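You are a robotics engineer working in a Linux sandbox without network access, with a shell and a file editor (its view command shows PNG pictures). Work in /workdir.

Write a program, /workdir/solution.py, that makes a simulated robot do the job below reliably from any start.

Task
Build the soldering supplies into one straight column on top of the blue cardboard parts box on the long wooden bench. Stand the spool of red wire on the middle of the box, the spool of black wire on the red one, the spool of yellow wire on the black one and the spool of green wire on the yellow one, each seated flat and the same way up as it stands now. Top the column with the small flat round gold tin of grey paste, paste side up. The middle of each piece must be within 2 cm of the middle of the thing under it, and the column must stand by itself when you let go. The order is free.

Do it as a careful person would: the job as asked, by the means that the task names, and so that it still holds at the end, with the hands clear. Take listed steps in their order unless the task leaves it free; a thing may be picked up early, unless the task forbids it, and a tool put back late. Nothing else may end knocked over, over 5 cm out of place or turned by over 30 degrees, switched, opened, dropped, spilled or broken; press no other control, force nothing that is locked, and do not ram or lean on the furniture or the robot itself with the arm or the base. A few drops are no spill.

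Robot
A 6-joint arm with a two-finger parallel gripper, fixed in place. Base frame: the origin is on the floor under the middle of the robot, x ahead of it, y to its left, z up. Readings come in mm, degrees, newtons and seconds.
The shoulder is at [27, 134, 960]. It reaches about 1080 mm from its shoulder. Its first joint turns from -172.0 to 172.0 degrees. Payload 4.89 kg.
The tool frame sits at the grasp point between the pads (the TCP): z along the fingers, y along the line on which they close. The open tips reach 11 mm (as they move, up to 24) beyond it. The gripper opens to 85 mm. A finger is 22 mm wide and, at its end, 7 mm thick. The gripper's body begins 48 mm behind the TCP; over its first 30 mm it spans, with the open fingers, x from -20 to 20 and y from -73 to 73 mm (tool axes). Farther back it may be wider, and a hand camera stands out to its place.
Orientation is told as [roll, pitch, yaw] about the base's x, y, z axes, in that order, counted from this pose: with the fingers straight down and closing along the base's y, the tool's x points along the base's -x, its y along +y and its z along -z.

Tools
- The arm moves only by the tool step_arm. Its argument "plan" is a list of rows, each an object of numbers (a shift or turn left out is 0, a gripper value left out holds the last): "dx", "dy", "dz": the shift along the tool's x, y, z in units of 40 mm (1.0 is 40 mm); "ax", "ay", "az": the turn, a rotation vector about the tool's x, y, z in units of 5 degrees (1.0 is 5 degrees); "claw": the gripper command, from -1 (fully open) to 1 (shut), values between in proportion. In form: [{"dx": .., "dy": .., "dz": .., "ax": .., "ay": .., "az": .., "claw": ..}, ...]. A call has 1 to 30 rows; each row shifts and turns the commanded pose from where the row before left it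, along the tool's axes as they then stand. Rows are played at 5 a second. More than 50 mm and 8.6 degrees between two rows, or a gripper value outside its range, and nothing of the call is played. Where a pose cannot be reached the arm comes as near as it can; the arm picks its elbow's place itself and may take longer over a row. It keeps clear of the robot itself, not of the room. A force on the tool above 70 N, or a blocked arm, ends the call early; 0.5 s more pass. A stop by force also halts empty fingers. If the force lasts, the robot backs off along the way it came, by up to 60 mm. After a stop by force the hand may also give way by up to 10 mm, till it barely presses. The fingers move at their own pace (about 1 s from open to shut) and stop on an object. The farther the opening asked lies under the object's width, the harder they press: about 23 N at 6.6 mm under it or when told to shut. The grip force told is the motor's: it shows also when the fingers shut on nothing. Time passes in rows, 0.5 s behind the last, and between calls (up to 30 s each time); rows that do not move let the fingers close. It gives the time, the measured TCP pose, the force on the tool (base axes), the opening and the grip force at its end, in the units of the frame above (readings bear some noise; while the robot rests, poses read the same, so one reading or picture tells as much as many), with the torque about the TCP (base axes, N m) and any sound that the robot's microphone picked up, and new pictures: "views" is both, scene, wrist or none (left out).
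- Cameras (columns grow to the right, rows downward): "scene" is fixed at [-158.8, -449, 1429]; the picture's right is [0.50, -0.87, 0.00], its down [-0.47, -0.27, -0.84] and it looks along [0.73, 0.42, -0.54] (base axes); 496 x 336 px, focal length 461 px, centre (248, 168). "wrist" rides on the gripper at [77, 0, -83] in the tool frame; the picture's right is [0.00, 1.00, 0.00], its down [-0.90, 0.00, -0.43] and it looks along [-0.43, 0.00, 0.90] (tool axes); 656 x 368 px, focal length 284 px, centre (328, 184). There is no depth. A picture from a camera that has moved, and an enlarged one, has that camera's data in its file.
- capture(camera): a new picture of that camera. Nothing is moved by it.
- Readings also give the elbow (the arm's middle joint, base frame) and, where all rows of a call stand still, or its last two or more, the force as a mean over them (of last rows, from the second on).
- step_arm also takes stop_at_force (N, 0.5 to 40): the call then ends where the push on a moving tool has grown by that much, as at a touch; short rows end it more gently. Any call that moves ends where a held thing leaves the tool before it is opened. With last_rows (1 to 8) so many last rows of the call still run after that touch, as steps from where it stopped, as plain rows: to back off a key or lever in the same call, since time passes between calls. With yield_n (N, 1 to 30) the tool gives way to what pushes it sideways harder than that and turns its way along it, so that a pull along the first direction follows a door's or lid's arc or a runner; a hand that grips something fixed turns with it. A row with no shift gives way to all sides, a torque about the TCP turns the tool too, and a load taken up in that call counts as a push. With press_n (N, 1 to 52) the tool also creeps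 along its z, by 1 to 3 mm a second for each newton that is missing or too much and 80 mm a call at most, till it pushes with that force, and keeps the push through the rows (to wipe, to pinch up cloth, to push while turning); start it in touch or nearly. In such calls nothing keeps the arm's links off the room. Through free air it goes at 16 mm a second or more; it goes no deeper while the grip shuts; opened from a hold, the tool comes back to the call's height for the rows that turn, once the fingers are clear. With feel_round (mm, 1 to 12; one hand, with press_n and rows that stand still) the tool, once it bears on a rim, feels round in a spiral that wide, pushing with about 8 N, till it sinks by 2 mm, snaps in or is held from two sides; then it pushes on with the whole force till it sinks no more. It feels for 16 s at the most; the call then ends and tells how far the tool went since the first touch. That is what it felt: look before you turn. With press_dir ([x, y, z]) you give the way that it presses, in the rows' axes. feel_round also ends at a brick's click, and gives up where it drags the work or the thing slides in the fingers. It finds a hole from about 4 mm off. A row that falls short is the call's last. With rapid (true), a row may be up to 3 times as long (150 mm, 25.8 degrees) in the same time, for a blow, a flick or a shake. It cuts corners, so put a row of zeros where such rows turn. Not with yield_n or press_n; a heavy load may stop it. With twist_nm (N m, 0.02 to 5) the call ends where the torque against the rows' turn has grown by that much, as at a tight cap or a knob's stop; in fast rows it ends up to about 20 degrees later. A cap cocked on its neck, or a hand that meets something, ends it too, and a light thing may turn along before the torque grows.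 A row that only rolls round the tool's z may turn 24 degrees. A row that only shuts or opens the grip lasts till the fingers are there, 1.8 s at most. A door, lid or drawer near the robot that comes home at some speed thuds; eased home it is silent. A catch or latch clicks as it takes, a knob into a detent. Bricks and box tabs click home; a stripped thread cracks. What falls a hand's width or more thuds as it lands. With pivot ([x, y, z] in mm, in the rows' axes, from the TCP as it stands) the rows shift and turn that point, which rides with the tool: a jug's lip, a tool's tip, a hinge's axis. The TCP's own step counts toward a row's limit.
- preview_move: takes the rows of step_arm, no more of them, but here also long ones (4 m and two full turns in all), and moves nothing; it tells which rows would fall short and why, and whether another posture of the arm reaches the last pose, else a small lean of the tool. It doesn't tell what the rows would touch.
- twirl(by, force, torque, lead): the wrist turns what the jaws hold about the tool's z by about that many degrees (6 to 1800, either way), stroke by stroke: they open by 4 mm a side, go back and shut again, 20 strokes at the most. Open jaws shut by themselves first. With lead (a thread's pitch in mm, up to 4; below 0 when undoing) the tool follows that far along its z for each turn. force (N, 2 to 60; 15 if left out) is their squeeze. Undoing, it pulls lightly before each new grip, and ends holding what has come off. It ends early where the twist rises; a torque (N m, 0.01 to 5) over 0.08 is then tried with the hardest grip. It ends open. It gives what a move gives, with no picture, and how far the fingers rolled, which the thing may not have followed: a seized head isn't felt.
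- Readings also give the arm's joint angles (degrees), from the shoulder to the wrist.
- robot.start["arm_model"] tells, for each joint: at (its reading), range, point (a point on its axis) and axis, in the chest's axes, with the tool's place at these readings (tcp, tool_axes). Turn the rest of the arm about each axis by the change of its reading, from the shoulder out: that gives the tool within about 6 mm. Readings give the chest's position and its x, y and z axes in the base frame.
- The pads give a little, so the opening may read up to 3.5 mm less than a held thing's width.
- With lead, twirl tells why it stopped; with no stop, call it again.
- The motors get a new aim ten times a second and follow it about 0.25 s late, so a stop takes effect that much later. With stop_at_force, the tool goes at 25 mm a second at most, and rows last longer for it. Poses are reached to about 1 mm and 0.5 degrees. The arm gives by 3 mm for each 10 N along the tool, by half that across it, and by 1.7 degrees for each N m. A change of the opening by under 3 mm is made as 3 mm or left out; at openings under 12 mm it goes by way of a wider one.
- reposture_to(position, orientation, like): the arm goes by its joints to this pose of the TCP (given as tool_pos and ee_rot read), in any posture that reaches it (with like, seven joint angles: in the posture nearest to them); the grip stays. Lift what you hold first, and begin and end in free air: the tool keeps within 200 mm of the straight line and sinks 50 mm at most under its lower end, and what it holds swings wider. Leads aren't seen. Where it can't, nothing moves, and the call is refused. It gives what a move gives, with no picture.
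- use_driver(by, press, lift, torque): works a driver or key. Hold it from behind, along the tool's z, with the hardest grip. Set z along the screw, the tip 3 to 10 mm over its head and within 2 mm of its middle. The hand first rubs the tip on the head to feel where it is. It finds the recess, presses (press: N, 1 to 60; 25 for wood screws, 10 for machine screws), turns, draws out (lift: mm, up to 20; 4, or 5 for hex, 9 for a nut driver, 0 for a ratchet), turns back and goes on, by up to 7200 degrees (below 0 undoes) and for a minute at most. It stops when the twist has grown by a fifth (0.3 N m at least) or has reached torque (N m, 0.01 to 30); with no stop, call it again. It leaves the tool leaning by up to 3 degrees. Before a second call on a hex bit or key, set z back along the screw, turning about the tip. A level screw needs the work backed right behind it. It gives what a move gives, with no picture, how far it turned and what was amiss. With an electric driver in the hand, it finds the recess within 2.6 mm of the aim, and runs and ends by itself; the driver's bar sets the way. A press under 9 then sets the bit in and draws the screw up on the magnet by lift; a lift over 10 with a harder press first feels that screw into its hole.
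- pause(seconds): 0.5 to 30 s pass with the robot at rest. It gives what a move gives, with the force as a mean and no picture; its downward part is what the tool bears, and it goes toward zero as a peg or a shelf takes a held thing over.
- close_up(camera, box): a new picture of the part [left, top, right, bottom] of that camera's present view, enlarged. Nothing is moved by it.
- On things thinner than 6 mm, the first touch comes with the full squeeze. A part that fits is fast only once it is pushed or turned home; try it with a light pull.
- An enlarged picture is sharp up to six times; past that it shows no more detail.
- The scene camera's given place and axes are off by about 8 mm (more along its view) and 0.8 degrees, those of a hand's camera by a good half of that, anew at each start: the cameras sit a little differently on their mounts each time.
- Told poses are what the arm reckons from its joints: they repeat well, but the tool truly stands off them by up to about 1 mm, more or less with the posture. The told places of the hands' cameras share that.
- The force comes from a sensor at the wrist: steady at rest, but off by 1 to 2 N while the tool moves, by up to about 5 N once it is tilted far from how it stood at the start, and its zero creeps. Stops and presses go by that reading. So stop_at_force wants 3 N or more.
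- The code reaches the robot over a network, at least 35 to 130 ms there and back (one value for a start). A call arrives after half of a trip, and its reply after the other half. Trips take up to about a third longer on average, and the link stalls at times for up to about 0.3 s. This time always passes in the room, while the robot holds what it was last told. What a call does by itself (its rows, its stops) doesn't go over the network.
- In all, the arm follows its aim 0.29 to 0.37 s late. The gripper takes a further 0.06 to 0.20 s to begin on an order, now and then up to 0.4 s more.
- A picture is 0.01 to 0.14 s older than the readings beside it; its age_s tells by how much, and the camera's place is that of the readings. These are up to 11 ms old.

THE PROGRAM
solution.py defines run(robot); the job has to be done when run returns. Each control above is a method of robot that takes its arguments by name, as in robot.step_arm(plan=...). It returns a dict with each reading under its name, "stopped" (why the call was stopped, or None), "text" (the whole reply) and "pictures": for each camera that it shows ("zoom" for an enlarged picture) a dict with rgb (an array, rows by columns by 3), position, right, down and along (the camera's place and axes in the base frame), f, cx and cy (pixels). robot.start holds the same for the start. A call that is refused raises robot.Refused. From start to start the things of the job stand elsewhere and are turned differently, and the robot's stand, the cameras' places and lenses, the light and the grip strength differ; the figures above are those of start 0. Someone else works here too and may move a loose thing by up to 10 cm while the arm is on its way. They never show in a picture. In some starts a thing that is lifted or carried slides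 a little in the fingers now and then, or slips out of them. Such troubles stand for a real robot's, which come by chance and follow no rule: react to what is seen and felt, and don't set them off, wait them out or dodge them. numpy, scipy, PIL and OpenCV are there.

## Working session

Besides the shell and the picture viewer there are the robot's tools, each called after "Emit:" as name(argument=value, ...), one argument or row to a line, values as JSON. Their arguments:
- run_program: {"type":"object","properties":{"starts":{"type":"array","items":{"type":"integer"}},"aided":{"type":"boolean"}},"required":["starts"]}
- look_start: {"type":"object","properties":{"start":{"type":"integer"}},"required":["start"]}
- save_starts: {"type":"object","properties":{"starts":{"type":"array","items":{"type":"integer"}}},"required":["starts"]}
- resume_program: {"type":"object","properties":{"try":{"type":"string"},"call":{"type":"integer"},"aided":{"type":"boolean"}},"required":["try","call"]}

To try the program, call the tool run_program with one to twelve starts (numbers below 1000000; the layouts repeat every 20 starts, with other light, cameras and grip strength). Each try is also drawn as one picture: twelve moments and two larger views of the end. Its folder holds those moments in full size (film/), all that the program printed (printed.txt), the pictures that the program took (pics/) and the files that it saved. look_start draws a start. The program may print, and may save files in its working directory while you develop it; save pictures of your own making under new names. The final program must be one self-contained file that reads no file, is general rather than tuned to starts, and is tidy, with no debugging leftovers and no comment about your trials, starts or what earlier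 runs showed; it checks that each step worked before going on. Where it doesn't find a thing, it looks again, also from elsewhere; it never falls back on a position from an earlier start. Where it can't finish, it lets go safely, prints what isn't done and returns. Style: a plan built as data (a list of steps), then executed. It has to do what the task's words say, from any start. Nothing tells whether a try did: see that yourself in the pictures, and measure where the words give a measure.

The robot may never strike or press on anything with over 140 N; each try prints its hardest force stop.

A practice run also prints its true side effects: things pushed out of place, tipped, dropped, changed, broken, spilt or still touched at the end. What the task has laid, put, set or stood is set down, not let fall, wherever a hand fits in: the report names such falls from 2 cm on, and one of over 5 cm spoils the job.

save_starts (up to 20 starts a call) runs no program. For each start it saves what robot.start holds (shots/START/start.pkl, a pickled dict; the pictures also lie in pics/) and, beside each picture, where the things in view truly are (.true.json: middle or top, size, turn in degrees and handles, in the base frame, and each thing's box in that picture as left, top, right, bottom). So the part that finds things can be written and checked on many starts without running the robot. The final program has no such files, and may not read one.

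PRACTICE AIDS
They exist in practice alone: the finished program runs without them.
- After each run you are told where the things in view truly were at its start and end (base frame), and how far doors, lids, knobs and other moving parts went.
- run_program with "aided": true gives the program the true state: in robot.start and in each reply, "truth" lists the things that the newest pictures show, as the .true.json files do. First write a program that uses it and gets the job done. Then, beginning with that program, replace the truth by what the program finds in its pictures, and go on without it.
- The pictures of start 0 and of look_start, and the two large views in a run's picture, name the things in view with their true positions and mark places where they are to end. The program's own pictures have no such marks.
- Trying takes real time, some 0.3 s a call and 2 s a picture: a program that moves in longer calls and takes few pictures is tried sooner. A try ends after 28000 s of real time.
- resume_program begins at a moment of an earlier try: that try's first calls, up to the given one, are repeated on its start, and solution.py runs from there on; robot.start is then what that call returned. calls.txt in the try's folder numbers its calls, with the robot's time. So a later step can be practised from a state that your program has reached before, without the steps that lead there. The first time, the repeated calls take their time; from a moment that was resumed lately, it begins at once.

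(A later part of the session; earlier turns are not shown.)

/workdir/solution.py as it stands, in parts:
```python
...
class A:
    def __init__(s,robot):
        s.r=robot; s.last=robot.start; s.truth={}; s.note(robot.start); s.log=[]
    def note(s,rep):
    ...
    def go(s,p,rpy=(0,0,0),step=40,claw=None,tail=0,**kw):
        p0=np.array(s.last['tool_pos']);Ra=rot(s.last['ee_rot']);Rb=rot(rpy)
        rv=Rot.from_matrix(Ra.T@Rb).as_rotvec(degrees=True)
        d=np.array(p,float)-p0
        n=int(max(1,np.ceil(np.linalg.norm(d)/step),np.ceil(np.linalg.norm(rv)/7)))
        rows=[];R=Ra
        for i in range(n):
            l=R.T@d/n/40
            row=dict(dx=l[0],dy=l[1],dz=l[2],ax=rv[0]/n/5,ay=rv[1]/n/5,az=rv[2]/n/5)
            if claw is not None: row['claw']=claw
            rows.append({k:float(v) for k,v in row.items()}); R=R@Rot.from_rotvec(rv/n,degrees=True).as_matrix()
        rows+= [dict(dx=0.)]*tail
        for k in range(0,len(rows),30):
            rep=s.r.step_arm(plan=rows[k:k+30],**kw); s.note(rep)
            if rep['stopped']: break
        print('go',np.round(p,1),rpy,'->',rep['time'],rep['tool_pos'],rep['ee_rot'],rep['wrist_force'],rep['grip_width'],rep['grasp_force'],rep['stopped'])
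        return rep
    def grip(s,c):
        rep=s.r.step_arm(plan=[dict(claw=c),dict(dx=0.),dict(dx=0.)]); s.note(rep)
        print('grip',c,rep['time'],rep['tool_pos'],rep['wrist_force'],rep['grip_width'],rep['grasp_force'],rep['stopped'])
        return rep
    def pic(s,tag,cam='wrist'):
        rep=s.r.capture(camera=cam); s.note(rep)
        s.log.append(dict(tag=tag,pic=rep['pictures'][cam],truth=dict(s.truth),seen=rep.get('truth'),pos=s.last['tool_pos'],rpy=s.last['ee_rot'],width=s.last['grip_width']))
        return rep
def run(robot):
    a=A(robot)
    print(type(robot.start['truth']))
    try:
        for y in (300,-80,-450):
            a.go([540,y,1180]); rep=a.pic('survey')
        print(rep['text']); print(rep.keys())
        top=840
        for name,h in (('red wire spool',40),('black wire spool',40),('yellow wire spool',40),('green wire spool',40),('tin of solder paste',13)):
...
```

View /tmp/sheet.png

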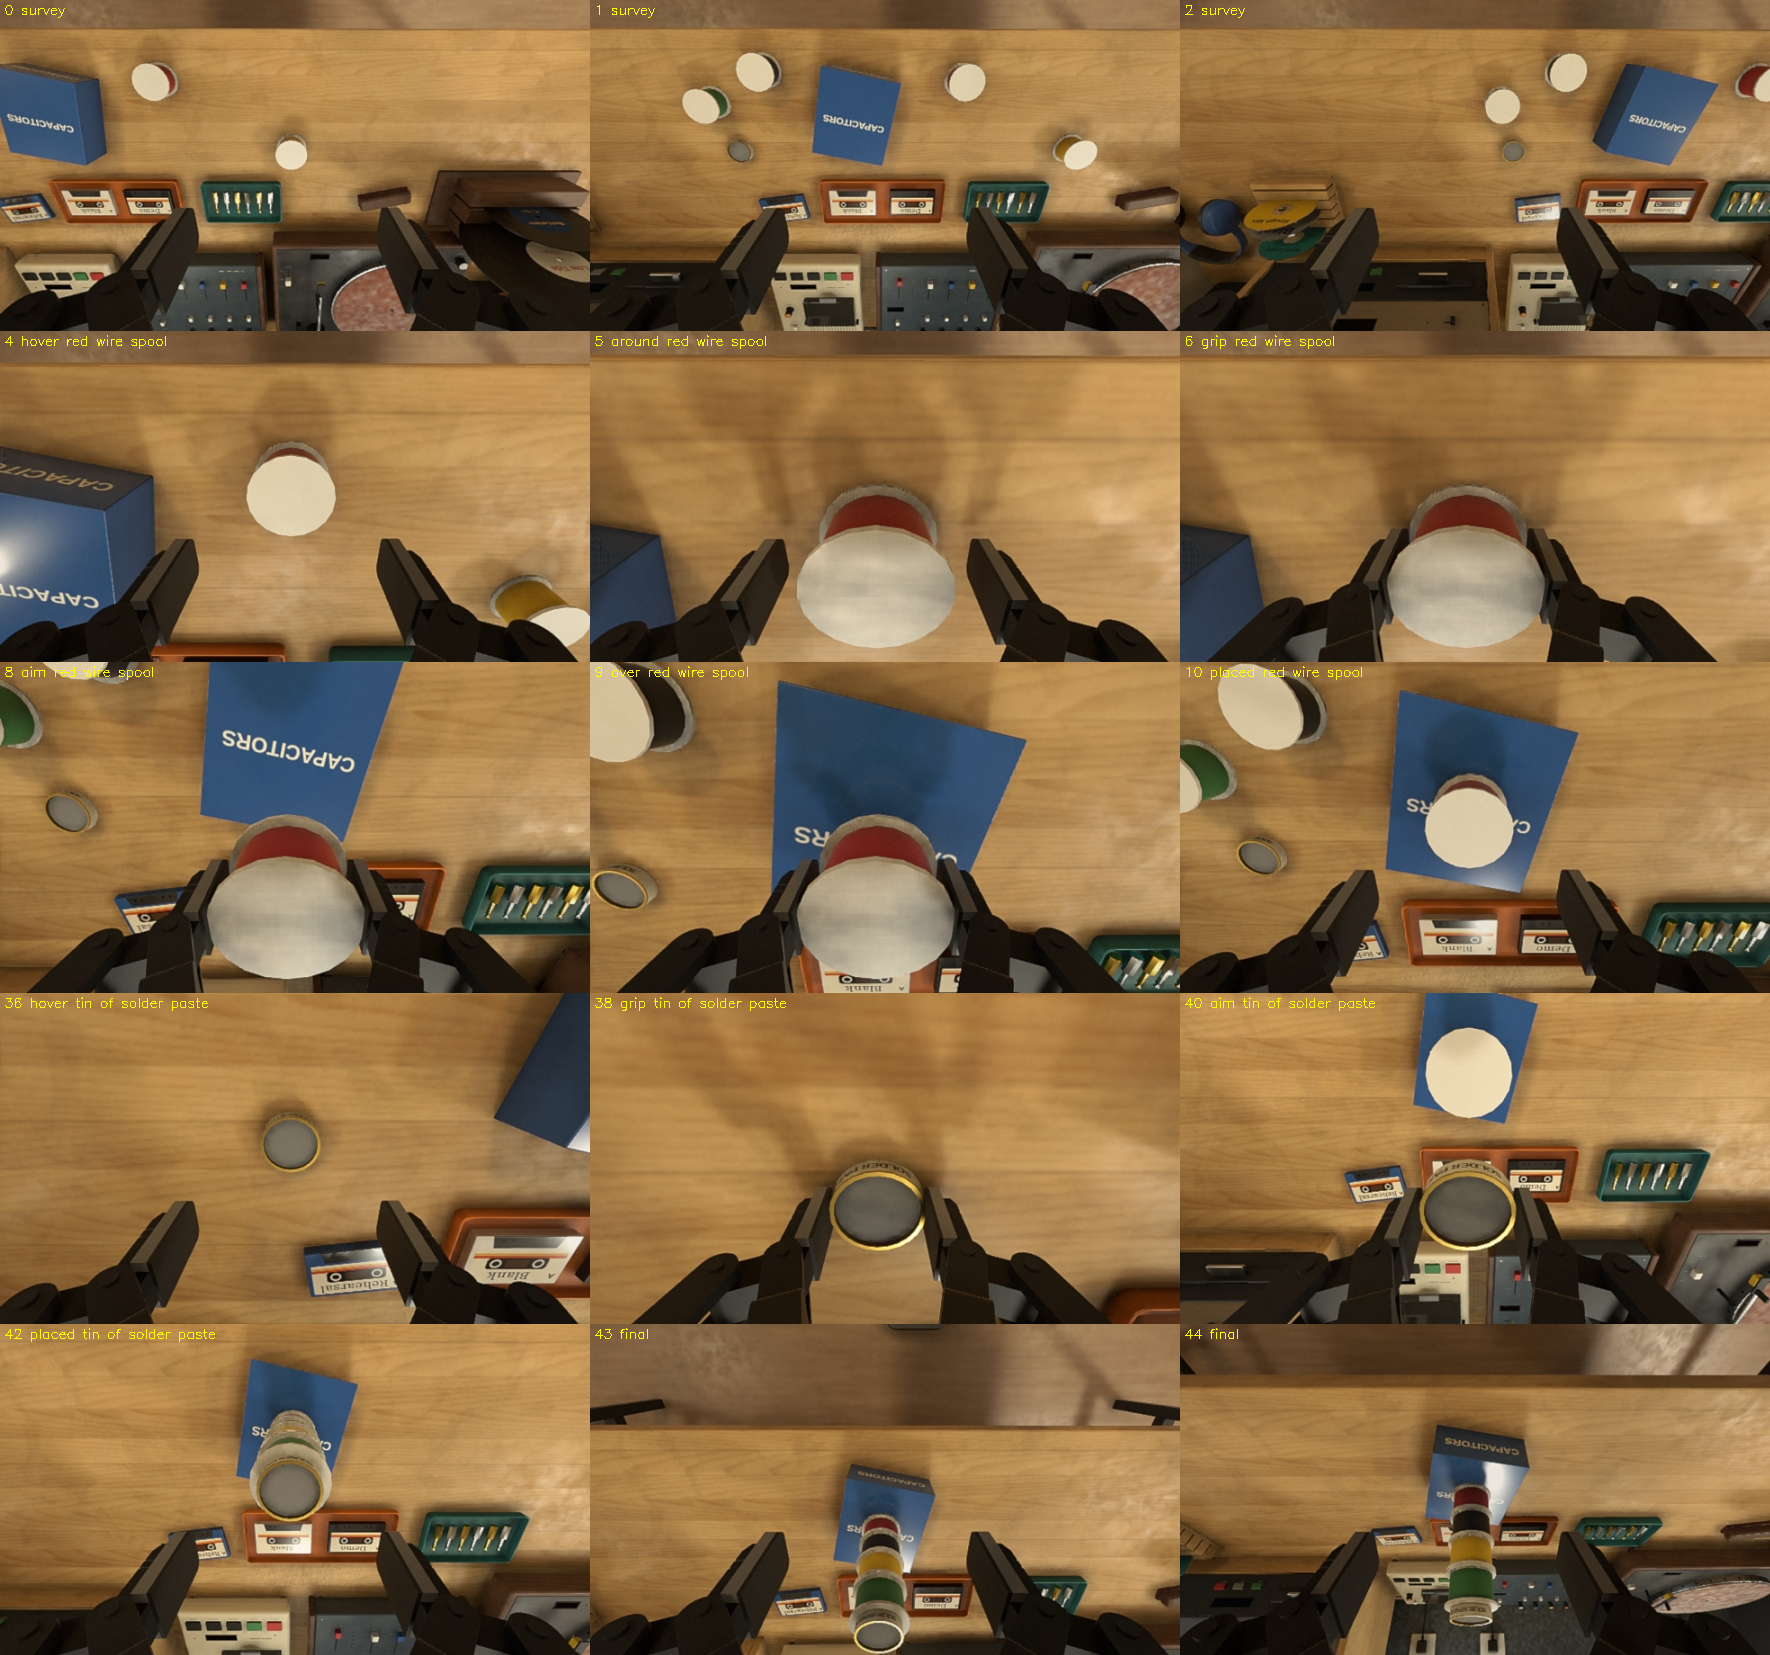

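```bash
cd /workdir; python3 - <<'EOF'
s=open('dev/aided.py').read()
s=s[:s.index('def run(robot):')]
s=s.replace("        print('go',np.round(p,1),rpy,'->',rep['time'],rep['tool_pos'],rep['ee_rot'],rep['wrist_force'],rep['grip_width'],rep['grasp_force'],rep['stopped'])\n",
"        s.f.write(' '.join(map(str,['go',np.round(p,1),rpy,'->',rep['time'],rep['tool_pos'],rep['ee_rot'],rep['wrist_force'],rep['grip_width'],rep['grasp_force'],rep['stopped']]))+'\\n')\n        if (rep['stopped'] and 'as much as was asked' not in rep['stopped']) or 'sound' in rep['text']: print('STOP',rep['time'],rep['tool_pos'],rep['grip_width'],rep['stopped'],[l for l in rep['text'].split('\\n') if 'sound' in l])\n")
s=s.replace("        print('grip',c,rep['time'],rep['tool_pos'],rep['wrist_force'],rep['grip_width'],rep['grasp_force'],rep['stopped'])\n","        print('grip',c,rep['time'],rep['tool_pos'],rep['wrist_force'],rep['grip_width'],rep['grasp_force'],rep['stopped'],file=s.f)\n")
s=s.replace("s.log=[]","s.log=[]; s.f=open('moves.txt','w')")
s=s.replace("pos=s.last['tool_pos'],","t=s.last['time'],pos=s.last['tool_pos'],")
s+='''
P=(('red wire spool',40),('black wire spool',40),('yellow wire spool',40),('green wire spool',40),('tin of solder paste',13))
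def clear(a,name,c,yaw):
    u=np.array([-np.sin(np.radians(yaw)),np.cos(np.radians(yaw))]); v=np.array([u[1],-u[0]])
    pts=np.array([c[:2]+u*k+v*j for k in(-70,-50,50,70) for j in(-14,14)])
    best=40
    for n,o in a.truth.items():
        if n==name: continue
        d=pts-np.array(o['centre'][:2])
        if 'spool' in n or 'tin' in n: best=min(best,(np.linalg.norm(d,axis=1)-30).min())
        if 'capac' in n:
            y=np.radians(o['yaw']); l=d@np.array([[np.cos(y),-np.sin(y)],[np.sin(y),np.cos(y)]])
            best=min(best,np.linalg.norm(np.maximum(abs(l)-[65,75],0),axis=1).min())
    return best
def run(robot):
    a=A(robot)
    try:
        for y in (330,-80,-480):
            a.go([560,y,1180]); rep=a.pic('survey')
        top=840
        for name,h in P:
          for attempt in range(3):
            safe=max(top+70,930)
            c=np.array(a.truth[name]['centre'])
            yaw=max(range(-90,91,10),key=lambda y:clear(a,name,c,y)-abs(y)*0.1); R=(0,0,yaw)
            cur=a.last['tool_pos']
            a.go([c[0],c[1],max(safe,cur[2])],R); a.pic('high '+name)
            for k in range(3):
                a.go([c[0],c[1],890],R); a.pic('hover '+name)
                c2=np.array(a.truth[name]['centre'])
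                if np.linalg.norm(c2-c)<3: break
                print('MOVED',name,c,c2,a.last['time']); c=c2
                yaw=max(range(-90,91,10),key=lambda y:clear(a,name,c,y)-abs(y)*0.1); R=(0,0,yaw)
            if a.truth[name]['tilt']>5: print('TILTED',a.truth[name]); return
            zg=805
            a.go([c[0],c[1],zg],R,step=20); a.pic('around '+name)
            if np.linalg.norm(np.array(a.truth[name]['centre'])-c)>3: print('MOVED late',name,c,a.truth[name]['centre'])
            rep=a.grip(1.0)
            def rel(tag):
                a.pic(tag+' '+name); o=a.truth[name]
                r=np.array(o['centre'])-a.last['tool_pos']
                if abs(r[2]+5+(40-h)/2)>2 or np.linalg.norm(r[:2])>2.5 or o['tilt']>1: print('SLID',tag,name,r.round(1),o['tilt'],a.last['grip_width'],a.last['time'])
                return r
            lost=False
            rep=a.go([c[0],c[1],safe],R,step=25,tail=3); r=rel('lift')
            if np.linalg.norm(r)<45:
                b=np.array(a.truth['capacitors box']['centre'])
                rep=a.go([b[0]+55,b[1],top+140],step=30,tail=3); r=rel('aim')
            if np.linalg.norm(r)<45:
                b2=np.array(a.truth['capacitors box']['centre'])
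                if np.linalg.norm(b2-b)>3: print('BOX MOVED',b,b2)
                b=b2
                rep=a.go([b[0]-r[0],b[1]-r[1],top+h/2-r[2]+20],step=30,tail=3); r=rel('over')
            if np.linalg.norm(r)>=45:
                a.grip(-1.0); p=a.last['tool_pos']; a.go([p[0],p[1],max(p[2],top+120)],a.last['ee_rot']);a.go([560,p[1],1180]); a.pic('lost'); a.pic('lost','scene'); print('LOST',a.truth[name]); continue
            z=top+h/2-r[2]
            a.go([b[0]-r[0],b[1]-r[1],z+5],step=10,tail=2)
            rep=a.go([b[0]-r[0],b[1]-r[1],z-8],step=1,stop_at_force=4)
            a.grip(-1.0)
            top+=h
            a.go([b[0],b[1],top+70],step=20); a.pic('placed '+name)
            break
        a.go([b[0]-150,b[1],top+70]); a.pic('final')
        a.go([b[0]-220,b[1],top+20],(0,-25,0)); a.pic('final')
    finally:
        pickle.dump(a.log,open('log.pkl','wb')); a.f.close()
'''
open('dev/aided.py','w').write(s)
EOF
cp dev/aided.py solution.py
```

```text
(no output)
```

Emit:
run_program(
  starts=[1,2,3,4,5,6,7,8,9,10],
  aided=true,
)

```text
start 1: the program ran to its end; ended at 143 s after 100 calls; force stops 0; side effects: none; picture: runs/004_start1/film.png
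truly, at the start (base frame, mm): red wire spool middle [663.0, 185.0, 800.0], turned 0.0 degrees; capacitors box middle [685.0, 13.0, 810.0], turned 89.0 degrees; black wire spool middle [654.0, -432.0, 800.0], turned -31.0 degrees; yellow wire spool middle [552.0, 309.0, 800.0], turned 41.0 degrees; green wire spool middle [516.0, -287.0, 800.0], turned -79.0 degrees; tin of solder paste middle [552.0, -438.0, 786.0], turned -95.0 degrees
truly, at the end (base frame, mm): red wire spool middle [685.0, 13.0, 860.0], turned -30.0 degrees; capacitors box middle [685.0, 13.0, 810.0], turned 89.0 degrees; black wire spool middle [685.0, 13.0, 900.0], turned -31.0 degrees; yellow wire spool middle [685.0, 14.0, 940.0], turned 41.0 degrees; green wire spool middle [685.0, 13.0, 980.0], turned -80.0 degrees; tin of solder paste middle [685.0, 13.0, 1006.0], turned -95.0 degrees; demo cassette middle [830.0, 35.0, 789.0], turned -90.0 degrees; orange tape tray middle [830.0, -30.0, 788.0], turned -90.0 degrees
truly, parts that move: master fader slides from 0 (shut) to 60 (open) mm: 0 at the start, 0 to 0 on the way, 0 at the end; tone fader slides from 0 (shut) to 60 (open) mm: 0 at the start, 0 to 0 on the way, 0 at the end

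start 2: the program ran to its end; ended at 32 s after 26 calls; force stops 0; side effects: wire red tipped; picture: runs/004_start2/film.png
truly, at the start (base frame, mm): red wire spool middle [543.0, 93.0, 800.0], turned 49.0 degrees; capacitors box middle [661.0, -198.0, 810.0], turned 61.0 degrees; black wire spool middle [528.0, -383.0, 800.0], turned 76.0 degrees; yellow wire spool middle [524.0, 419.0, 800.0], turned 114.0 degrees; green wire spool middle [656.0, -497.0, 800.0], turned 40.0 degrees; tin of solder paste middle [515.0, -228.0, 786.0], turned 160.0 degrees; gold jack adapter middle [832.0, 181.0, 790.0], turned -90.0 degrees; silver jack adapter middle [832.0, 205.0, 790.0], turned -90.0 degrees; gold jack adapter middle [832.0, 229.0, 790.0], turned -90.0 degrees; silver jack adapter middle [832.0, 251.0, 790.0], turned -90.0 degrees; teal adapter tray middle [830.0, 240.0, 790.0], turned -90.0 degrees; gold jack adapter middle [832.0, 277.0, 790.0], turned -90.0 degrees; demo cassette middle [830.0, 35.0, 789.0], turned -90.0 degrees; silver jack adapter middle [832.0, 301.0, 790.0], turned -90.0 degrees; orange tape tray middle [830.0, -30.0, 788.0], turned -90.0 degrees
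truly, at the end (base frame, mm): red wire spool middle [613.0, 34.0, 810.0], turned 171.0 degrees; capacitors box middle [661.0, -198.0, 810.0], turned 61.0 degrees; black wire spool middle [528.0, -383.0, 800.0], turned 76.0 degrees; yellow wire spool middle [524.0, 419.0, 800.0], turned 114.0 degrees; green wire spool middle [656.0, -497.0, 800.0], turned 40.0 degrees; tin of solder paste middle [515.0, -228.0, 786.0], turned 160.0 degrees; demo cassette middle [830.0, 35.0, 789.0], turned -90.0 degrees; orange tape tray middle [830.0, -30.0, 788.0], turned -90.0 degrees; blank cassette middle [830.0, -95.0, 789.0], turned -90.0 degrees; gold jack adapter middle [832.0, 181.0, 790.0], turned -90.0 degrees; silver jack adapter middle [832.0, 205.0, 790.0], turned -90.0 degrees; gold jack adapter middle [832.0, 229.0, 790.0], turned -90.0 degrees; teal adapter tray middle [830.0, 240.0, 790.0], turned -90.0 degrees; silver jack adapter middle [832.0, 251.0, 790.0], turned -90.0 degrees; gold jack adapter middle [832.0, 277.0, 790.0], turned -90.0 degrees; silver jack adapter middle [832.0, 301.0, 790.0], turned -90.0 degrees
SLID lift red wire spool [-0.2  0.  -9.2] 0 58.9 20.6
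STOP 22.3 [609.2, -20.4, 949.0] 8.4 stopped in row 5: the held thing left the tool; the commanded pose is now the measured one []
SLID aim red wire spool [   3.8   54.4 -139. ] 90 8.4 22.3
LOST {'name': 'red wire spool', 'centre': [613.0, 34.0, 810.0], 'size': [60.0, 60.0, 40.0], 'yaw': 171.0, 'tilt': 90, 'foot_top_z': [771.0, 849.0]}
TILTED {'name': 'red wire spool', 'centre': [613.0, 34.0, 810.0], 'size': [60.0, 60.0, 40.0], 'yaw': 171.0, 'tilt': 90, 'foot_top_z': [771.0, 849.0]}

start 3: the program ran to its end; ended at 141 s after 100 calls; force stops 0; side effects: none; picture: runs/004_start3/film.png
truly, at the start (base frame, mm): red wire spool middle [733.0, 253.0, 800.0], turned 3.0 degrees; capacitors box middle [682.0, -24.0, 810.0], turned -174.0 degrees; black wire spool middle [700.0, -404.0, 800.0], turned 104.0 degrees; yellow wire spool middle [528.0, 362.0, 800.0], turned -128.0 degrees; green wire spool middle [710.0, -161.0, 800.0], turned -179.0 degrees; tin of solder paste middle [682.0, -504.0, 786.0], turned 147.0 degrees; demo cassette middle [830.0, -15.0, 789.0], turned -90.0 degrees; orange tape tray middle [830.0, -80.0, 788.0], turned -90.0 degrees; blank cassette middle [830.0, -145.0, 789.0], turned -90.0 degrees; gold jack adapter middle [832.0, 131.0, 790.0], turned -90.0 degrees; silver jack adapter middle [832.0, 155.0, 790.0], turned -90.0 degrees; gold jack adapter middle [832.0, 179.0, 790.0], turned -90.0 degrees; silver jack adapter middle [832.0, 201.0, 790.0], turned -90.0 degrees; teal adapter tray middle [830.0, 190.0, 790.0], turned -90.0 degrees; gold jack adapter middle [832.0, 227.0, 790.0], turned -90.0 degrees; silver jack adapter middle [832.0, 251.0, 790.0], turned -90.0 degrees
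truly, at the end (base frame, mm): red wire spool middle [681.0, -25.0, 860.0], turned 3.0 degrees; capacitors box middle [682.0, -24.0, 810.0], turned -174.0 degrees; black wire spool middle [682.0, -25.0, 900.0], turned 54.0 degrees; yellow wire spool middle [682.0, -23.0, 940.0], turned -128.0 degrees; green wire spool middle [682.0, -24.0, 980.0], turned -99.0 degrees; tin of solder paste middle [682.0, -24.0, 1006.0], turned 146.0 degrees; demo cassette middle [830.0, -15.0, 789.0], turned -90.0 degrees; orange tape tray middle [830.0, -80.0, 788.0], turned -90.0 degrees
truly, parts that move: turntable pitch fader slides from 0 (shut) to 50 (open) mm: 25 at the start, 25 to 25 on the way, 25 at the end; tape fader slides from 0 (shut) to 60 (open) mm: 0 at the start, 0 to 0 on the way, 0 at the end; disc fader slides from 0 (shut) to 60 (open) mm: 0 at the start, 0 to 0 on the way, 0 at the end; master fader slides from 0 (shut) to 60 (open) mm: 0 at the start, 0 to 0 on the way, 0 at the end; tape recorder stop key slides from 0 (shut) to 2 (open) mm: -0 at the start, -0 to -0 on the way, -0 at the end; tape recorder forward key slides from 0 (shut) to 2 (open) mm: -0 at the start, -0 to -0 on the way, -0 at the end; tape recorder rewind key slides from 0 (shut) to 2 (open) mm: -0 at the start, -0 to -0 on the way, -0 at the end; tape recorder play key slides from 0 (shut) to 2 (open) mm: -0 at the start, -0 to -0 on the way, -0 at the end

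start 4: the program ran to its end; ended at 139 s after 100 calls; force stops 0; side effects: none; picture: runs/004_start4/film.png
truly, at the start (base frame, mm): red wire spool middle [648.0, 43.0, 800.0], turned 12.0 degrees; capacitors box middle [504.0, -49.0, 810.0], turned -97.0 degrees; black wire spool middle [591.0, -181.0, 800.0], turned 14.0 degrees; yellow wire spool middle [667.0, 197.0, 800.0], turned 20.0 degrees; green wire spool middle [631.0, -320.0, 800.0], turned -78.0 degrees; tin of solder paste middle [581.0, -485.0, 786.0], turned -124.0 degrees; demo cassette middle [780.0, -15.0, 789.0], turned -90.0 degrees; orange tape tray middle [780.0, -80.0, 788.0], turned -90.0 degrees; blank cassette middle [780.0, -145.0, 789.0], turned -90.0 degrees; gold jack adapter middle [782.0, 131.0, 790.0], turned -90.0 degrees; silver jack adapter middle [782.0, 155.0, 790.0], turned -90.0 degrees; gold jack adapter middle [782.0, 179.0, 790.0], turned -90.0 degrees; silver jack adapter middle [782.0, 201.0, 790.0], turned -90.0 degrees; teal adapter tray middle [780.0, 190.0, 790.0], turned -90.0 degrees; rehearsal cassette middle [800.0, -300.0, 785.0], turned -82.0 degrees; master fader middle [975.0, -40.0, 837.0], slid to 0.0 (shut 0.0, open 60.0)
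truly, at the end (base frame, mm): red wire spool middle [502.0, -49.0, 860.0], turned 12.0 degrees; capacitors box middle [504.0, -49.0, 810.0], turned -97.0 degrees; black wire spool middle [504.0, -49.0, 900.0], turned 54.0 degrees; yellow wire spool middle [504.0, -49.0, 940.0], turned 20.0 degrees; green wire spool middle [504.0, -49.0, 980.0], turned -78.0 degrees; tin of solder paste middle [504.0, -49.0, 1006.0], turned -124.0 degrees
truly, parts that move: master fader slides from 0 (shut) to 60 (open) mm: 0 at the start, 0 to 0 on the way, 0 at the end; monitor amplifier power switch slides from 0 (shut) to 12 (open) mm: 0 at the start, 0 to 0 on the way, 0 at the end; tape recorder record key slides from 0 (shut) to 2 (open) mm: -0 at the start, -0 to -0 on the way, -0 at the end; tape recorder play key slides from 0 (shut) to 2 (open) mm: -0 at the start, -0 to -0 on the way, -0 at the end; tape recorder rewind key slides from 0 (shut) to 2 (open) mm: -0 at the start, -0 to -0 on the way, -0 at the end; tape recorder forward key slides from 0 (shut) to 2 (open) mm: -0 at the start, -0 to -0 on the way, -0 at the end; phono fader slides from 0 (shut) to 60 (open) mm: 0 at the start, 0 to 0 on the way, 0 at the end; tape fader slides from 0 (shut) to 60 (open) mm: 0 at the start, 0 to 0 on the way, 0 at the end

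start 5: the program ran to its end; ended at 167 s after 126 calls; force stops 0; side effects: none; picture: runs/004_start5/film.png
truly, at the start (base frame, mm): red wire spool middle [625.0, 367.0, 800.0], turned -164.0 degrees; capacitors box middle [622.0, 9.0, 810.0], turned -45.0 degrees; black wire spool middle [607.0, -196.0, 800.0], turned -138.0 degrees; yellow wire spool middle [698.0, 464.0, 800.0], turned 23.0 degrees; green wire spool middle [675.0, -488.0, 800.0], turned 80.0 degrees; tin of solder paste middle [759.0, -606.0, 786.0], turned 74.0 degrees; blank cassette middle [880.0, -95.0, 789.0], turned -90.0 degrees; orange tape tray middle [880.0, -30.0, 788.0], turned -90.0 degrees; demo cassette middle [880.0, 35.0, 789.0], turned -90.0 degrees; rehearsal cassette middle [900.0, -250.0, 785.0], turned -82.0 degrees
truly, at the end (base frame, mm): red wire spool middle [621.0, 10.0, 860.0], turned -173.0 degrees; capacitors box middle [622.0, 9.0, 810.0], turned -45.0 degrees; black wire spool middle [622.0, 8.0, 900.0], turned -158.0 degrees; yellow wire spool middle [622.0, 9.0, 940.0], turned 23.0 degrees; green wire spool middle [623.0, 9.0, 980.0], turned 81.0 degrees; tin of solder paste middle [787.0, -624.0, 786.0], turned 54.0 degrees
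truly, parts that move: turntable pitch fader slides from 0 (shut) to 50 (open) mm: 25 at the start, 25 to 25 on the way, 25 at the end; turntable speed knob turns from 0 (shut) to 100 (open) degrees: 0 at the start, 0 to 0 on the way, 0 at the end; tape recorder stop key slides from 0 (shut) to 2 (open) mm: -0 at the start, -0 to -0 on the way, -0 at the end; disc recorder play key slides from 0 (shut) to 2 (open) mm: -0 at the start, -0 to -0 on the way, -0 at the end; disc recorder next key slides from 0 (shut) to 2 (open) mm: -0 at the start, -0 to -0 on the way, -0 at the end; disc tray slides from 0 (shut) to 145 (open) mm: 0 at the start, 0 to 0 on the way, 0 at the end; disc recorder write key slides from 0 (shut) to 2 (open) mm: -0 at the start, -0 to -0 on the way, -0 at the end; monitor amplifier volume knob turns from 0 (shut) to 270 (open) degrees: 0 at the start, 0 to 0 on the way, 0 at the end
MOVED late tin of solder paste [ 759. -606.  786.] [779.0, -659.0, 786.0]
SLID lift tin of solder paste [ 22.9 -14.6 -17.8] 33 0.0 124.7
STOP 126.1 [747.6, -533.4, 843.0] 0.0 stopped in row 3: the held thing left the tool; the commanded pose is now the measured one []
SLID aim tin of solder paste [ 39.4 -90.6 -57. ] 0 0.0 126.1
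LOST {'name': 'tin of solder paste', 'centre': [787.0, -624.0, 786.0], 'size': [46.0, 46.0, 13.0], 'yaw': 54.0, 'tilt': 0, 'foot_top_z': [780.0, 793.0]}
SLID lift tin of solder paste [  59.3  -25.6 -164.8] 0 0.0 141.2
LOST {'name': 'tin of solder paste', 'centre': [787.0, -624.0, 786.0], 'size': [46.0, 46.0, 13.0], 'yaw': 54.0, 'tilt': 0, 'foot_top_z': [780.0, 793.0]}
SLID lift tin of solder paste [  76.1  -10.9 -173.8] 0 0.0 155.7
LOST {'name': 'tin of solder paste', 'centre': [787.0, -624.0, 786.0], 'size': [46.0, 46.0, 13.0], 'yaw': 54.0, 'tilt': 0, 'foot_top_z': [780.0, 793.0]}

start 6: the program ran to its end; ended at 150 s after 100 calls; force stops 0; side effects: none; picture: runs/004_start6/film.png
truly, at the start (base frame, mm): red wire spool middle [480.0, 107.0, 800.0], turned 66.0 degrees; capacitors box middle [625.0, -134.0, 810.0], turned -175.0 degrees; black wire spool middle [494.0, -402.0, 800.0], turned 14.0 degrees; yellow wire spool middle [521.0, 21.0, 800.0], turned 95.0 degrees; green wire spool middle [557.0, -528.0, 800.0], turned -9.0 degrees; tin of solder paste middle [498.0, -642.0, 786.0], turned 179.0 degrees; demo cassette middle [780.0, -15.0, 789.0], turned -90.0 degrees; orange tape tray middle [780.0, -80.0, 788.0], turned -90.0 degrees; blank cassette middle [780.0, -145.0, 789.0], turned -90.0 degrees; silver jack adapter middle [782.0, 201.0, 790.0], turned -90.0 degrees; teal adapter tray middle [780.0, 190.0, 790.0], turned -90.0 degrees; gold jack adapter middle [782.0, 227.0, 790.0], turned -90.0 degrees; silver jack adapter middle [782.0, 251.0, 790.0], turned -90.0 degrees; rehearsal cassette middle [800.0, -300.0, 785.0], turned -82.0 degrees
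truly, at the end (base frame, mm): red wire spool middle [624.0, -133.0, 860.0], turned 106.0 degrees; capacitors box middle [625.0, -134.0, 810.0], turned -175.0 degrees; black wire spool middle [625.0, -134.0, 900.0], turned 14.0 degrees; yellow wire spool middle [625.0, -134.0, 940.0], turned 115.0 degrees; green wire spool middle [625.0, -134.0, 980.0], turned -19.0 degrees; tin of solder paste middle [625.0, -134.0, 1006.0], turned 179.0 degrees; blank cassette middle [780.0, -145.0, 789.0], turned -90.0 degrees
truly, parts that move: monitor amplifier power switch slides from 0 (shut) to 12 (open) mm: 0 at the start, 0 to 0 on the way, 0 at the end; tape recorder record key slides from 0 (shut) to 2 (open) mm: -0 at the start, -0 to -0 on the way, -0 at the end; tape recorder play key slides from 0 (shut) to 2 (open) mm: -0 at the start, -0 to -0 on the way, -0 at the end; master fader slides from 0 (shut) to 60 (open) mm: 0 at the start, 0 to 0 on the way, 0 at the end; tape recorder rewind key slides from 0 (shut) to 2 (open) mm: -0 at the start, -0 to -0 on the way, -0 at the end; tape recorder forward key slides from 0 (shut) to 2 (open) mm: -0 at the start, -0 to -0 on the way, -0 at the end; disc recorder play key slides from 0 (shut) to 2 (open) mm: -0 at the start, -0 to -0 on the way, -0 at the end; disc recorder next key slides from 0 (shut) to 2 (open) mm: -0 at the start, -0 to -0 on the way, -0 at the end

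start 7: the program ran to its end; ended at 168 s after 138 calls; force stops 0; side effects: none; picture: runs/004_start7/film.png
truly, at the start (base frame, mm): red wire spool middle [577.0, 212.0, 800.0], turned 32.0 degrees; capacitors box middle [628.0, -46.0, 810.0], turned 61.0 degrees; black wire spool middle [707.0, -310.0, 800.0], turned -20.0 degrees; yellow wire spool middle [591.0, 379.0, 800.0], turned 106.0 degrees; green wire spool middle [569.0, -387.0, 800.0], turned -151.0 degrees; tin of solder paste middle [721.0, -654.0, 786.0], turned 107.0 degrees; gold jack adapter middle [832.0, 131.0, 790.0], turned -90.0 degrees; silver jack adapter middle [832.0, 155.0, 790.0], turned -90.0 degrees; gold jack adapter middle [832.0, 179.0, 790.0], turned -90.0 degrees; demo cassette middle [830.0, -15.0, 789.0], turned -90.0 degrees; silver jack adapter middle [832.0, 201.0, 790.0], turned -90.0 degrees; teal adapter tray middle [830.0, 190.0, 790.0], turned -90.0 degrees; gold jack adapter middle [832.0, 227.0, 790.0], turned -90.0 degrees; silver jack adapter middle [832.0, 251.0, 790.0], turned -90.0 degrees; orange tape tray middle [830.0, -80.0, 788.0], turned -90.0 degrees
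truly, at the end (base frame, mm): red wire spool middle [627.0, -46.0, 860.0], turned 32.0 degrees; capacitors box middle [628.0, -46.0, 810.0], turned 61.0 degrees; black wire spool middle [629.0, -46.0, 900.0], turned -21.0 degrees; yellow wire spool middle [628.0, -46.0, 940.0], turned 100.0 degrees; green wire spool middle [628.0, -46.0, 980.0], turned -151.0 degrees; tin of solder paste middle [741.0, -711.0, 786.0], turned 107.0 degrees
truly, parts that move: tape recorder stop key slides from 0 (shut) to 2 (open) mm: -0 at the start, -0 to -0 on the way, -0 at the end; turntable pitch fader slides from 0 (shut) to 50 (open) mm: 25 at the start, 25 to 25 on the way, 25 at the end; disc tray slides from 0 (shut) to 145 (open) mm: 0 at the start, 0 to 0 on the way, 0 at the end; disc recorder play key slides from 0 (shut) to 2 (open) mm: -0 at the start, -0 to -0 on the way, -0 at the end; disc recorder next key slides from 0 (shut) to 2 (open) mm: -0 at the start, -0 to -0 on the way, -0 at the end; disc recorder power switch slides from 0 (shut) to 12 (open) mm: 0 at the start, 0 to 0 on the way, 0 at the end; disc recorder write key slides from 0 (shut) to 2 (open) mm: -0 at the start, -0 to -0 on the way, -0 at the end
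STOP 67.9 [591.4, 379.2, 940.8] 37.3 stopped in row 6: the held thing left the tool; the commanded pose is now the measured one []
SLID lift yellow wire spool [   0.6   -0.2 -140.8] 0 37.3 67.9
LOST {'name': 'yellow wire spool', 'centre': [592.0, 379.0, 800.0], 'size': [60.0, 60.0, 40.0], 'yaw': 100.0, 'tilt': 0, 'foot_top_z': [780.0, 820.0]}
SLID aim yellow wire spool [ -1.8   0.3 -10.2] 0 58.9 88.0
SLID over yellow wire spool [ -1.3  -0.1 -10.3] 0 58.9 90.1
MOVED late tin of solder paste [ 721. -654.  786.] [741.0, -711.0, 787.0]
SLID lift tin of solder paste [ 24.1 -67.  -58.8] 0 0.0 135.1
LOST {'name': 'tin of solder paste', 'centre': [741.0, -711.0, 786.0], 'size': [46.0, 46.0, 13.0], 'yaw': 107.0, 'tilt': 0, 'foot_top_z': [780.0, 793.0]}
SLID lift tin of solder paste [ 102.6  -52.8 -234.5] 0 0.0 147.5
LOST {'name': 'tin of solder paste', 'centre': [741.0, -711.0, 786.0], 'size': [46.0, 46.0, 13.0], 'yaw': 107.0, 'tilt': 0, 'foot_top_z': [780.0, 793.0]}
SLID lift tin of solder paste [  93.7  -47.7 -220.3] 0 0.0 158.3
LOST {'name': 'tin of solder paste', 'centre': [741.0, -711.0, 786.0], 'size': [46.0, 46.0, 13.0], 'yaw': 107.0, 'tilt': 0, 'foot_top_z': [780.0, 793.0]}

start 8: the program ran to its end; ended at 134 s after 100 calls; force stops 0; side effects: none; picture: runs/004_start8/film.png
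truly, at the start (base frame, mm): red wire spool middle [493.0, 86.0, 800.0], turned -84.0 degrees; capacitors box middle [578.0, -84.0, 810.0], turned -6.0 degrees; black wire spool middle [604.0, -356.0, 800.0], turned 142.0 degrees; yellow wire spool middle [555.0, 262.0, 800.0], turned 144.0 degrees; green wire spool middle [496.0, -289.0, 800.0], turned -137.0 degrees; tin of solder paste middle [461.0, -461.0, 786.0], turned 87.0 degrees; silver jack adapter middle [782.0, 201.0, 790.0], turned -90.0 degrees; gold jack adapter middle [782.0, 177.0, 790.0], turned -90.0 degrees; silver jack adapter middle [782.0, 151.0, 790.0], turned -90.0 degrees; gold jack adapter middle [782.0, 129.0, 790.0], turned -90.0 degrees; silver jack adapter middle [782.0, 105.0, 790.0], turned -90.0 degrees; teal adapter tray middle [780.0, 140.0, 790.0], turned -90.0 degrees; gold jack adapter middle [782.0, 81.0, 790.0], turned -90.0 degrees
truly, at the end (base frame, mm): red wire spool middle [577.0, -84.0, 860.0], turned -63.0 degrees; capacitors box middle [578.0, -84.0, 810.0], turned -6.0 degrees; black wire spool middle [579.0, -84.0, 900.0], turned 142.0 degrees; yellow wire spool middle [578.0, -84.0, 940.0], turned 144.0 degrees; green wire spool middle [578.0, -84.0, 980.0], turned -136.0 degrees; tin of solder paste middle [578.0, -84.0, 1006.0], turned 87.0 degrees
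truly, parts that move: monitor amplifier power switch slides from 0 (shut) to 12 (open) mm: 0 at the start, 0 to 0 on the way, 0 at the end; master fader slides from 0 (shut) to 60 (open) mm: 0 at the start, 0 to 0 on the way, 0 at the end

start 9: the program ran to its end; ended at 57 s after 44 calls; force stops 0; side effects: wire black tipped; picture: runs/004_start9/film.png
truly, at the start (base frame, mm): red wire spool middle [614.0, 207.0, 800.0], turned -155.0 degrees; capacitors box middle [573.0, 23.0, 810.0], turned -164.0 degrees; black wire spool middle [580.0, -176.0, 800.0], turned -177.0 degrees; yellow wire spool middle [650.0, 325.0, 800.0], turned -140.0 degrees; green wire spool middle [632.0, -578.0, 800.0], turned 25.0 degrees; tin of solder paste middle [556.0, -431.0, 786.0], turned 115.0 degrees; silver jack adapter middle [832.0, 301.0, 790.0], turned -90.0 degrees
truly, at the end (base frame, mm): red wire spool middle [572.0, 24.0, 860.0], turned 165.0 degrees; capacitors box middle [573.0, 25.0, 810.0], turned -165.0 degrees; black wire spool middle [576.0, -83.0, 800.0], turned -157.0 degrees; yellow wire spool middle [650.0, 325.0, 800.0], turned -140.0 degrees; green wire spool middle [632.0, -578.0, 800.0], turned 25.0 degrees; tin of solder paste middle [556.0, -431.0, 786.0], turned 115.0 degrees; blank cassette middle [830.0, -95.0, 789.0], turned -90.0 degrees; orange tape tray middle [830.0, -30.0, 788.0], turned -90.0 degrees; demo cassette middle [830.0, 35.0, 789.0], turned -90.0 degrees; rehearsal cassette middle [850.0, -250.0, 785.0], turned -82.0 degrees; teal adapter tray middle [830.0, 240.0, 790.0], turned -90.0 degrees; tape recorder record key middle [1015.0, -115.0, 828.0], slid to -0.0 (shut 0.0, open 2.0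); tape recorder play key middle [1015.0, -155.0, 828.0], slid to -0.0 (shut 0.0, open 2.0)
truly, parts that move: tape recorder rewind key slides from 0 (shut) to 2 (open) mm: -0 at the start, -0 to -0 on the way, -0 at the end; tape recorder play key slides from 0 (shut) to 2 (open) mm: -0 at the start, -0 to -0 on the way, -0 at the end; tape recorder forward key slides from 0 (shut) to 2 (open) mm: -0 at the start, -0 to -0 on the way, -0 at the end; tape recorder record key slides from 0 (shut) to 2 (open) mm: -0 at the start, -0 to -0 on the way, -0 at the end; tape recorder stop key slides from 0 (shut) to 2 (open) mm: -0 at the start, -0 to -0 on the way, -0 at the end
STOP 45.9 [607.7, -60.5, 990.5] 8.1 stopped in row 5: the held thing left the tool; the commanded pose is now the measured one []
SLID aim black wire spool [ -31.7  -22.5 -190.5] 180 8.1 45.9
LOST {'name': 'black wire spool', 'centre': [576.0, -83.0, 800.0], 'size': [60.0, 60.0, 40.0], 'yaw': -157.0, 'tilt': 180, 'foot_top_z': [780.0, 820.0]}
TILTED {'name': 'black wire spool', 'centre': [576.0, -83.0, 800.0], 'size': [60.0, 60.0, 40.0], 'yaw': -157.0, 'tilt': 180, 'foot_top_z': [780.0, 820.0]}

start 10: the program ran to its end; ended at 165 s after 128 calls; force stops 0; side effects: none; picture: runs/004_start10/film.png
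truly, at the start (base frame, mm): red wire spool middle [746.0, 182.0, 800.0], turned -47.0 degrees; capacitors box middle [684.0, -83.0, 810.0], turned -20.0 degrees; black wire spool middle [741.0, -341.0, 800.0], turned 155.0 degrees; yellow wire spool middle [733.0, 369.0, 800.0], turned 55.0 degrees; green wire spool middle [572.0, -406.0, 800.0], turned -20.0 degrees; tin of solder paste middle [786.0, -553.0, 786.0], turned 33.0 degrees
truly, at the end (base frame, mm): red wire spool middle [684.0, -83.0, 860.0], turned -45.0 degrees; capacitors box middle [684.0, -83.0, 810.0], turned -20.0 degrees; black wire spool middle [685.0, -83.0, 900.0], turned 154.0 degrees; yellow wire spool middle [684.0, -83.0, 940.0], turned 62.0 degrees; green wire spool middle [684.0, -83.0, 980.0], turned -20.0 degrees; tin of solder paste middle [685.0, -83.0, 1006.0], turned 35.0 degrees
truly, parts that move: tape recorder record key slides from 0 (shut) to 2 (open) mm: -0 at the start, -0 to -0 on the way, -0 at the end; tape recorder play key slides from 0 (shut) to 2 (open) mm: -0 at the start, -0 to -0 on the way, -0 at the end; tape recorder rewind key slides from 0 (shut) to 2 (open) mm: -0 at the start, -0 to -0 on the way, -0 at the end; tape recorder stop key slides from 0 (shut) to 2 (open) mm: -0 at the start, -0 to -0 on the way, -0 at the end; tape recorder forward key slides from 0 (shut) to 2 (open) mm: -0 at the start, -0 to -0 on the way, -0 at the end; disc tray slides from 0 (shut) to 145 (open) mm: 0 at the start, 0 to 0 on the way, 0 at the end; master fader slides from 0 (shut) to 60 (open) mm: 0 at the start, 0 to 0 on the way, 0 at the end; phono fader slides from 0 (shut) to 60 (open) mm: 0 at the start, 0 to 0 on the way, 0 at the end
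STOP 20.1 [745.9, 182.2, 930.1] 37.7 stopped in row 9: the held thing left the tool; the commanded pose is now the measured one []
SLID lift red wire spool [  -7.9   -6.2 -130.1] 0 37.7 20.1
LOST {'name': 'red wire spool', 'centre': [738.0, 176.0, 800.0], 'size': [60.0, 60.0, 40.0], 'yaw': -45.0, 'tilt': 0, 'foot_top_z': [780.0, 820.0]}
SLID over yellow wire spool [-0.8  0.5 -9. ] 1 58.9 90.1
STOP 132.2 [786.4, -552.9, 868.0] 24.9 stopped in row 4: the held thing left the tool; the commanded pose is now the measured one []
SLID lift tin of solder paste [ -0.4  -1.1 -82. ] 0 24.9 132.2
LOST {'name': 'tin of solder paste', 'centre': [786.0, -554.0, 786.0], 'size': [46.0, 46.0, 13.0], 'yaw': 35.0, 'tilt': 0, 'foot_top_z': [780.0, 793.0]}
```

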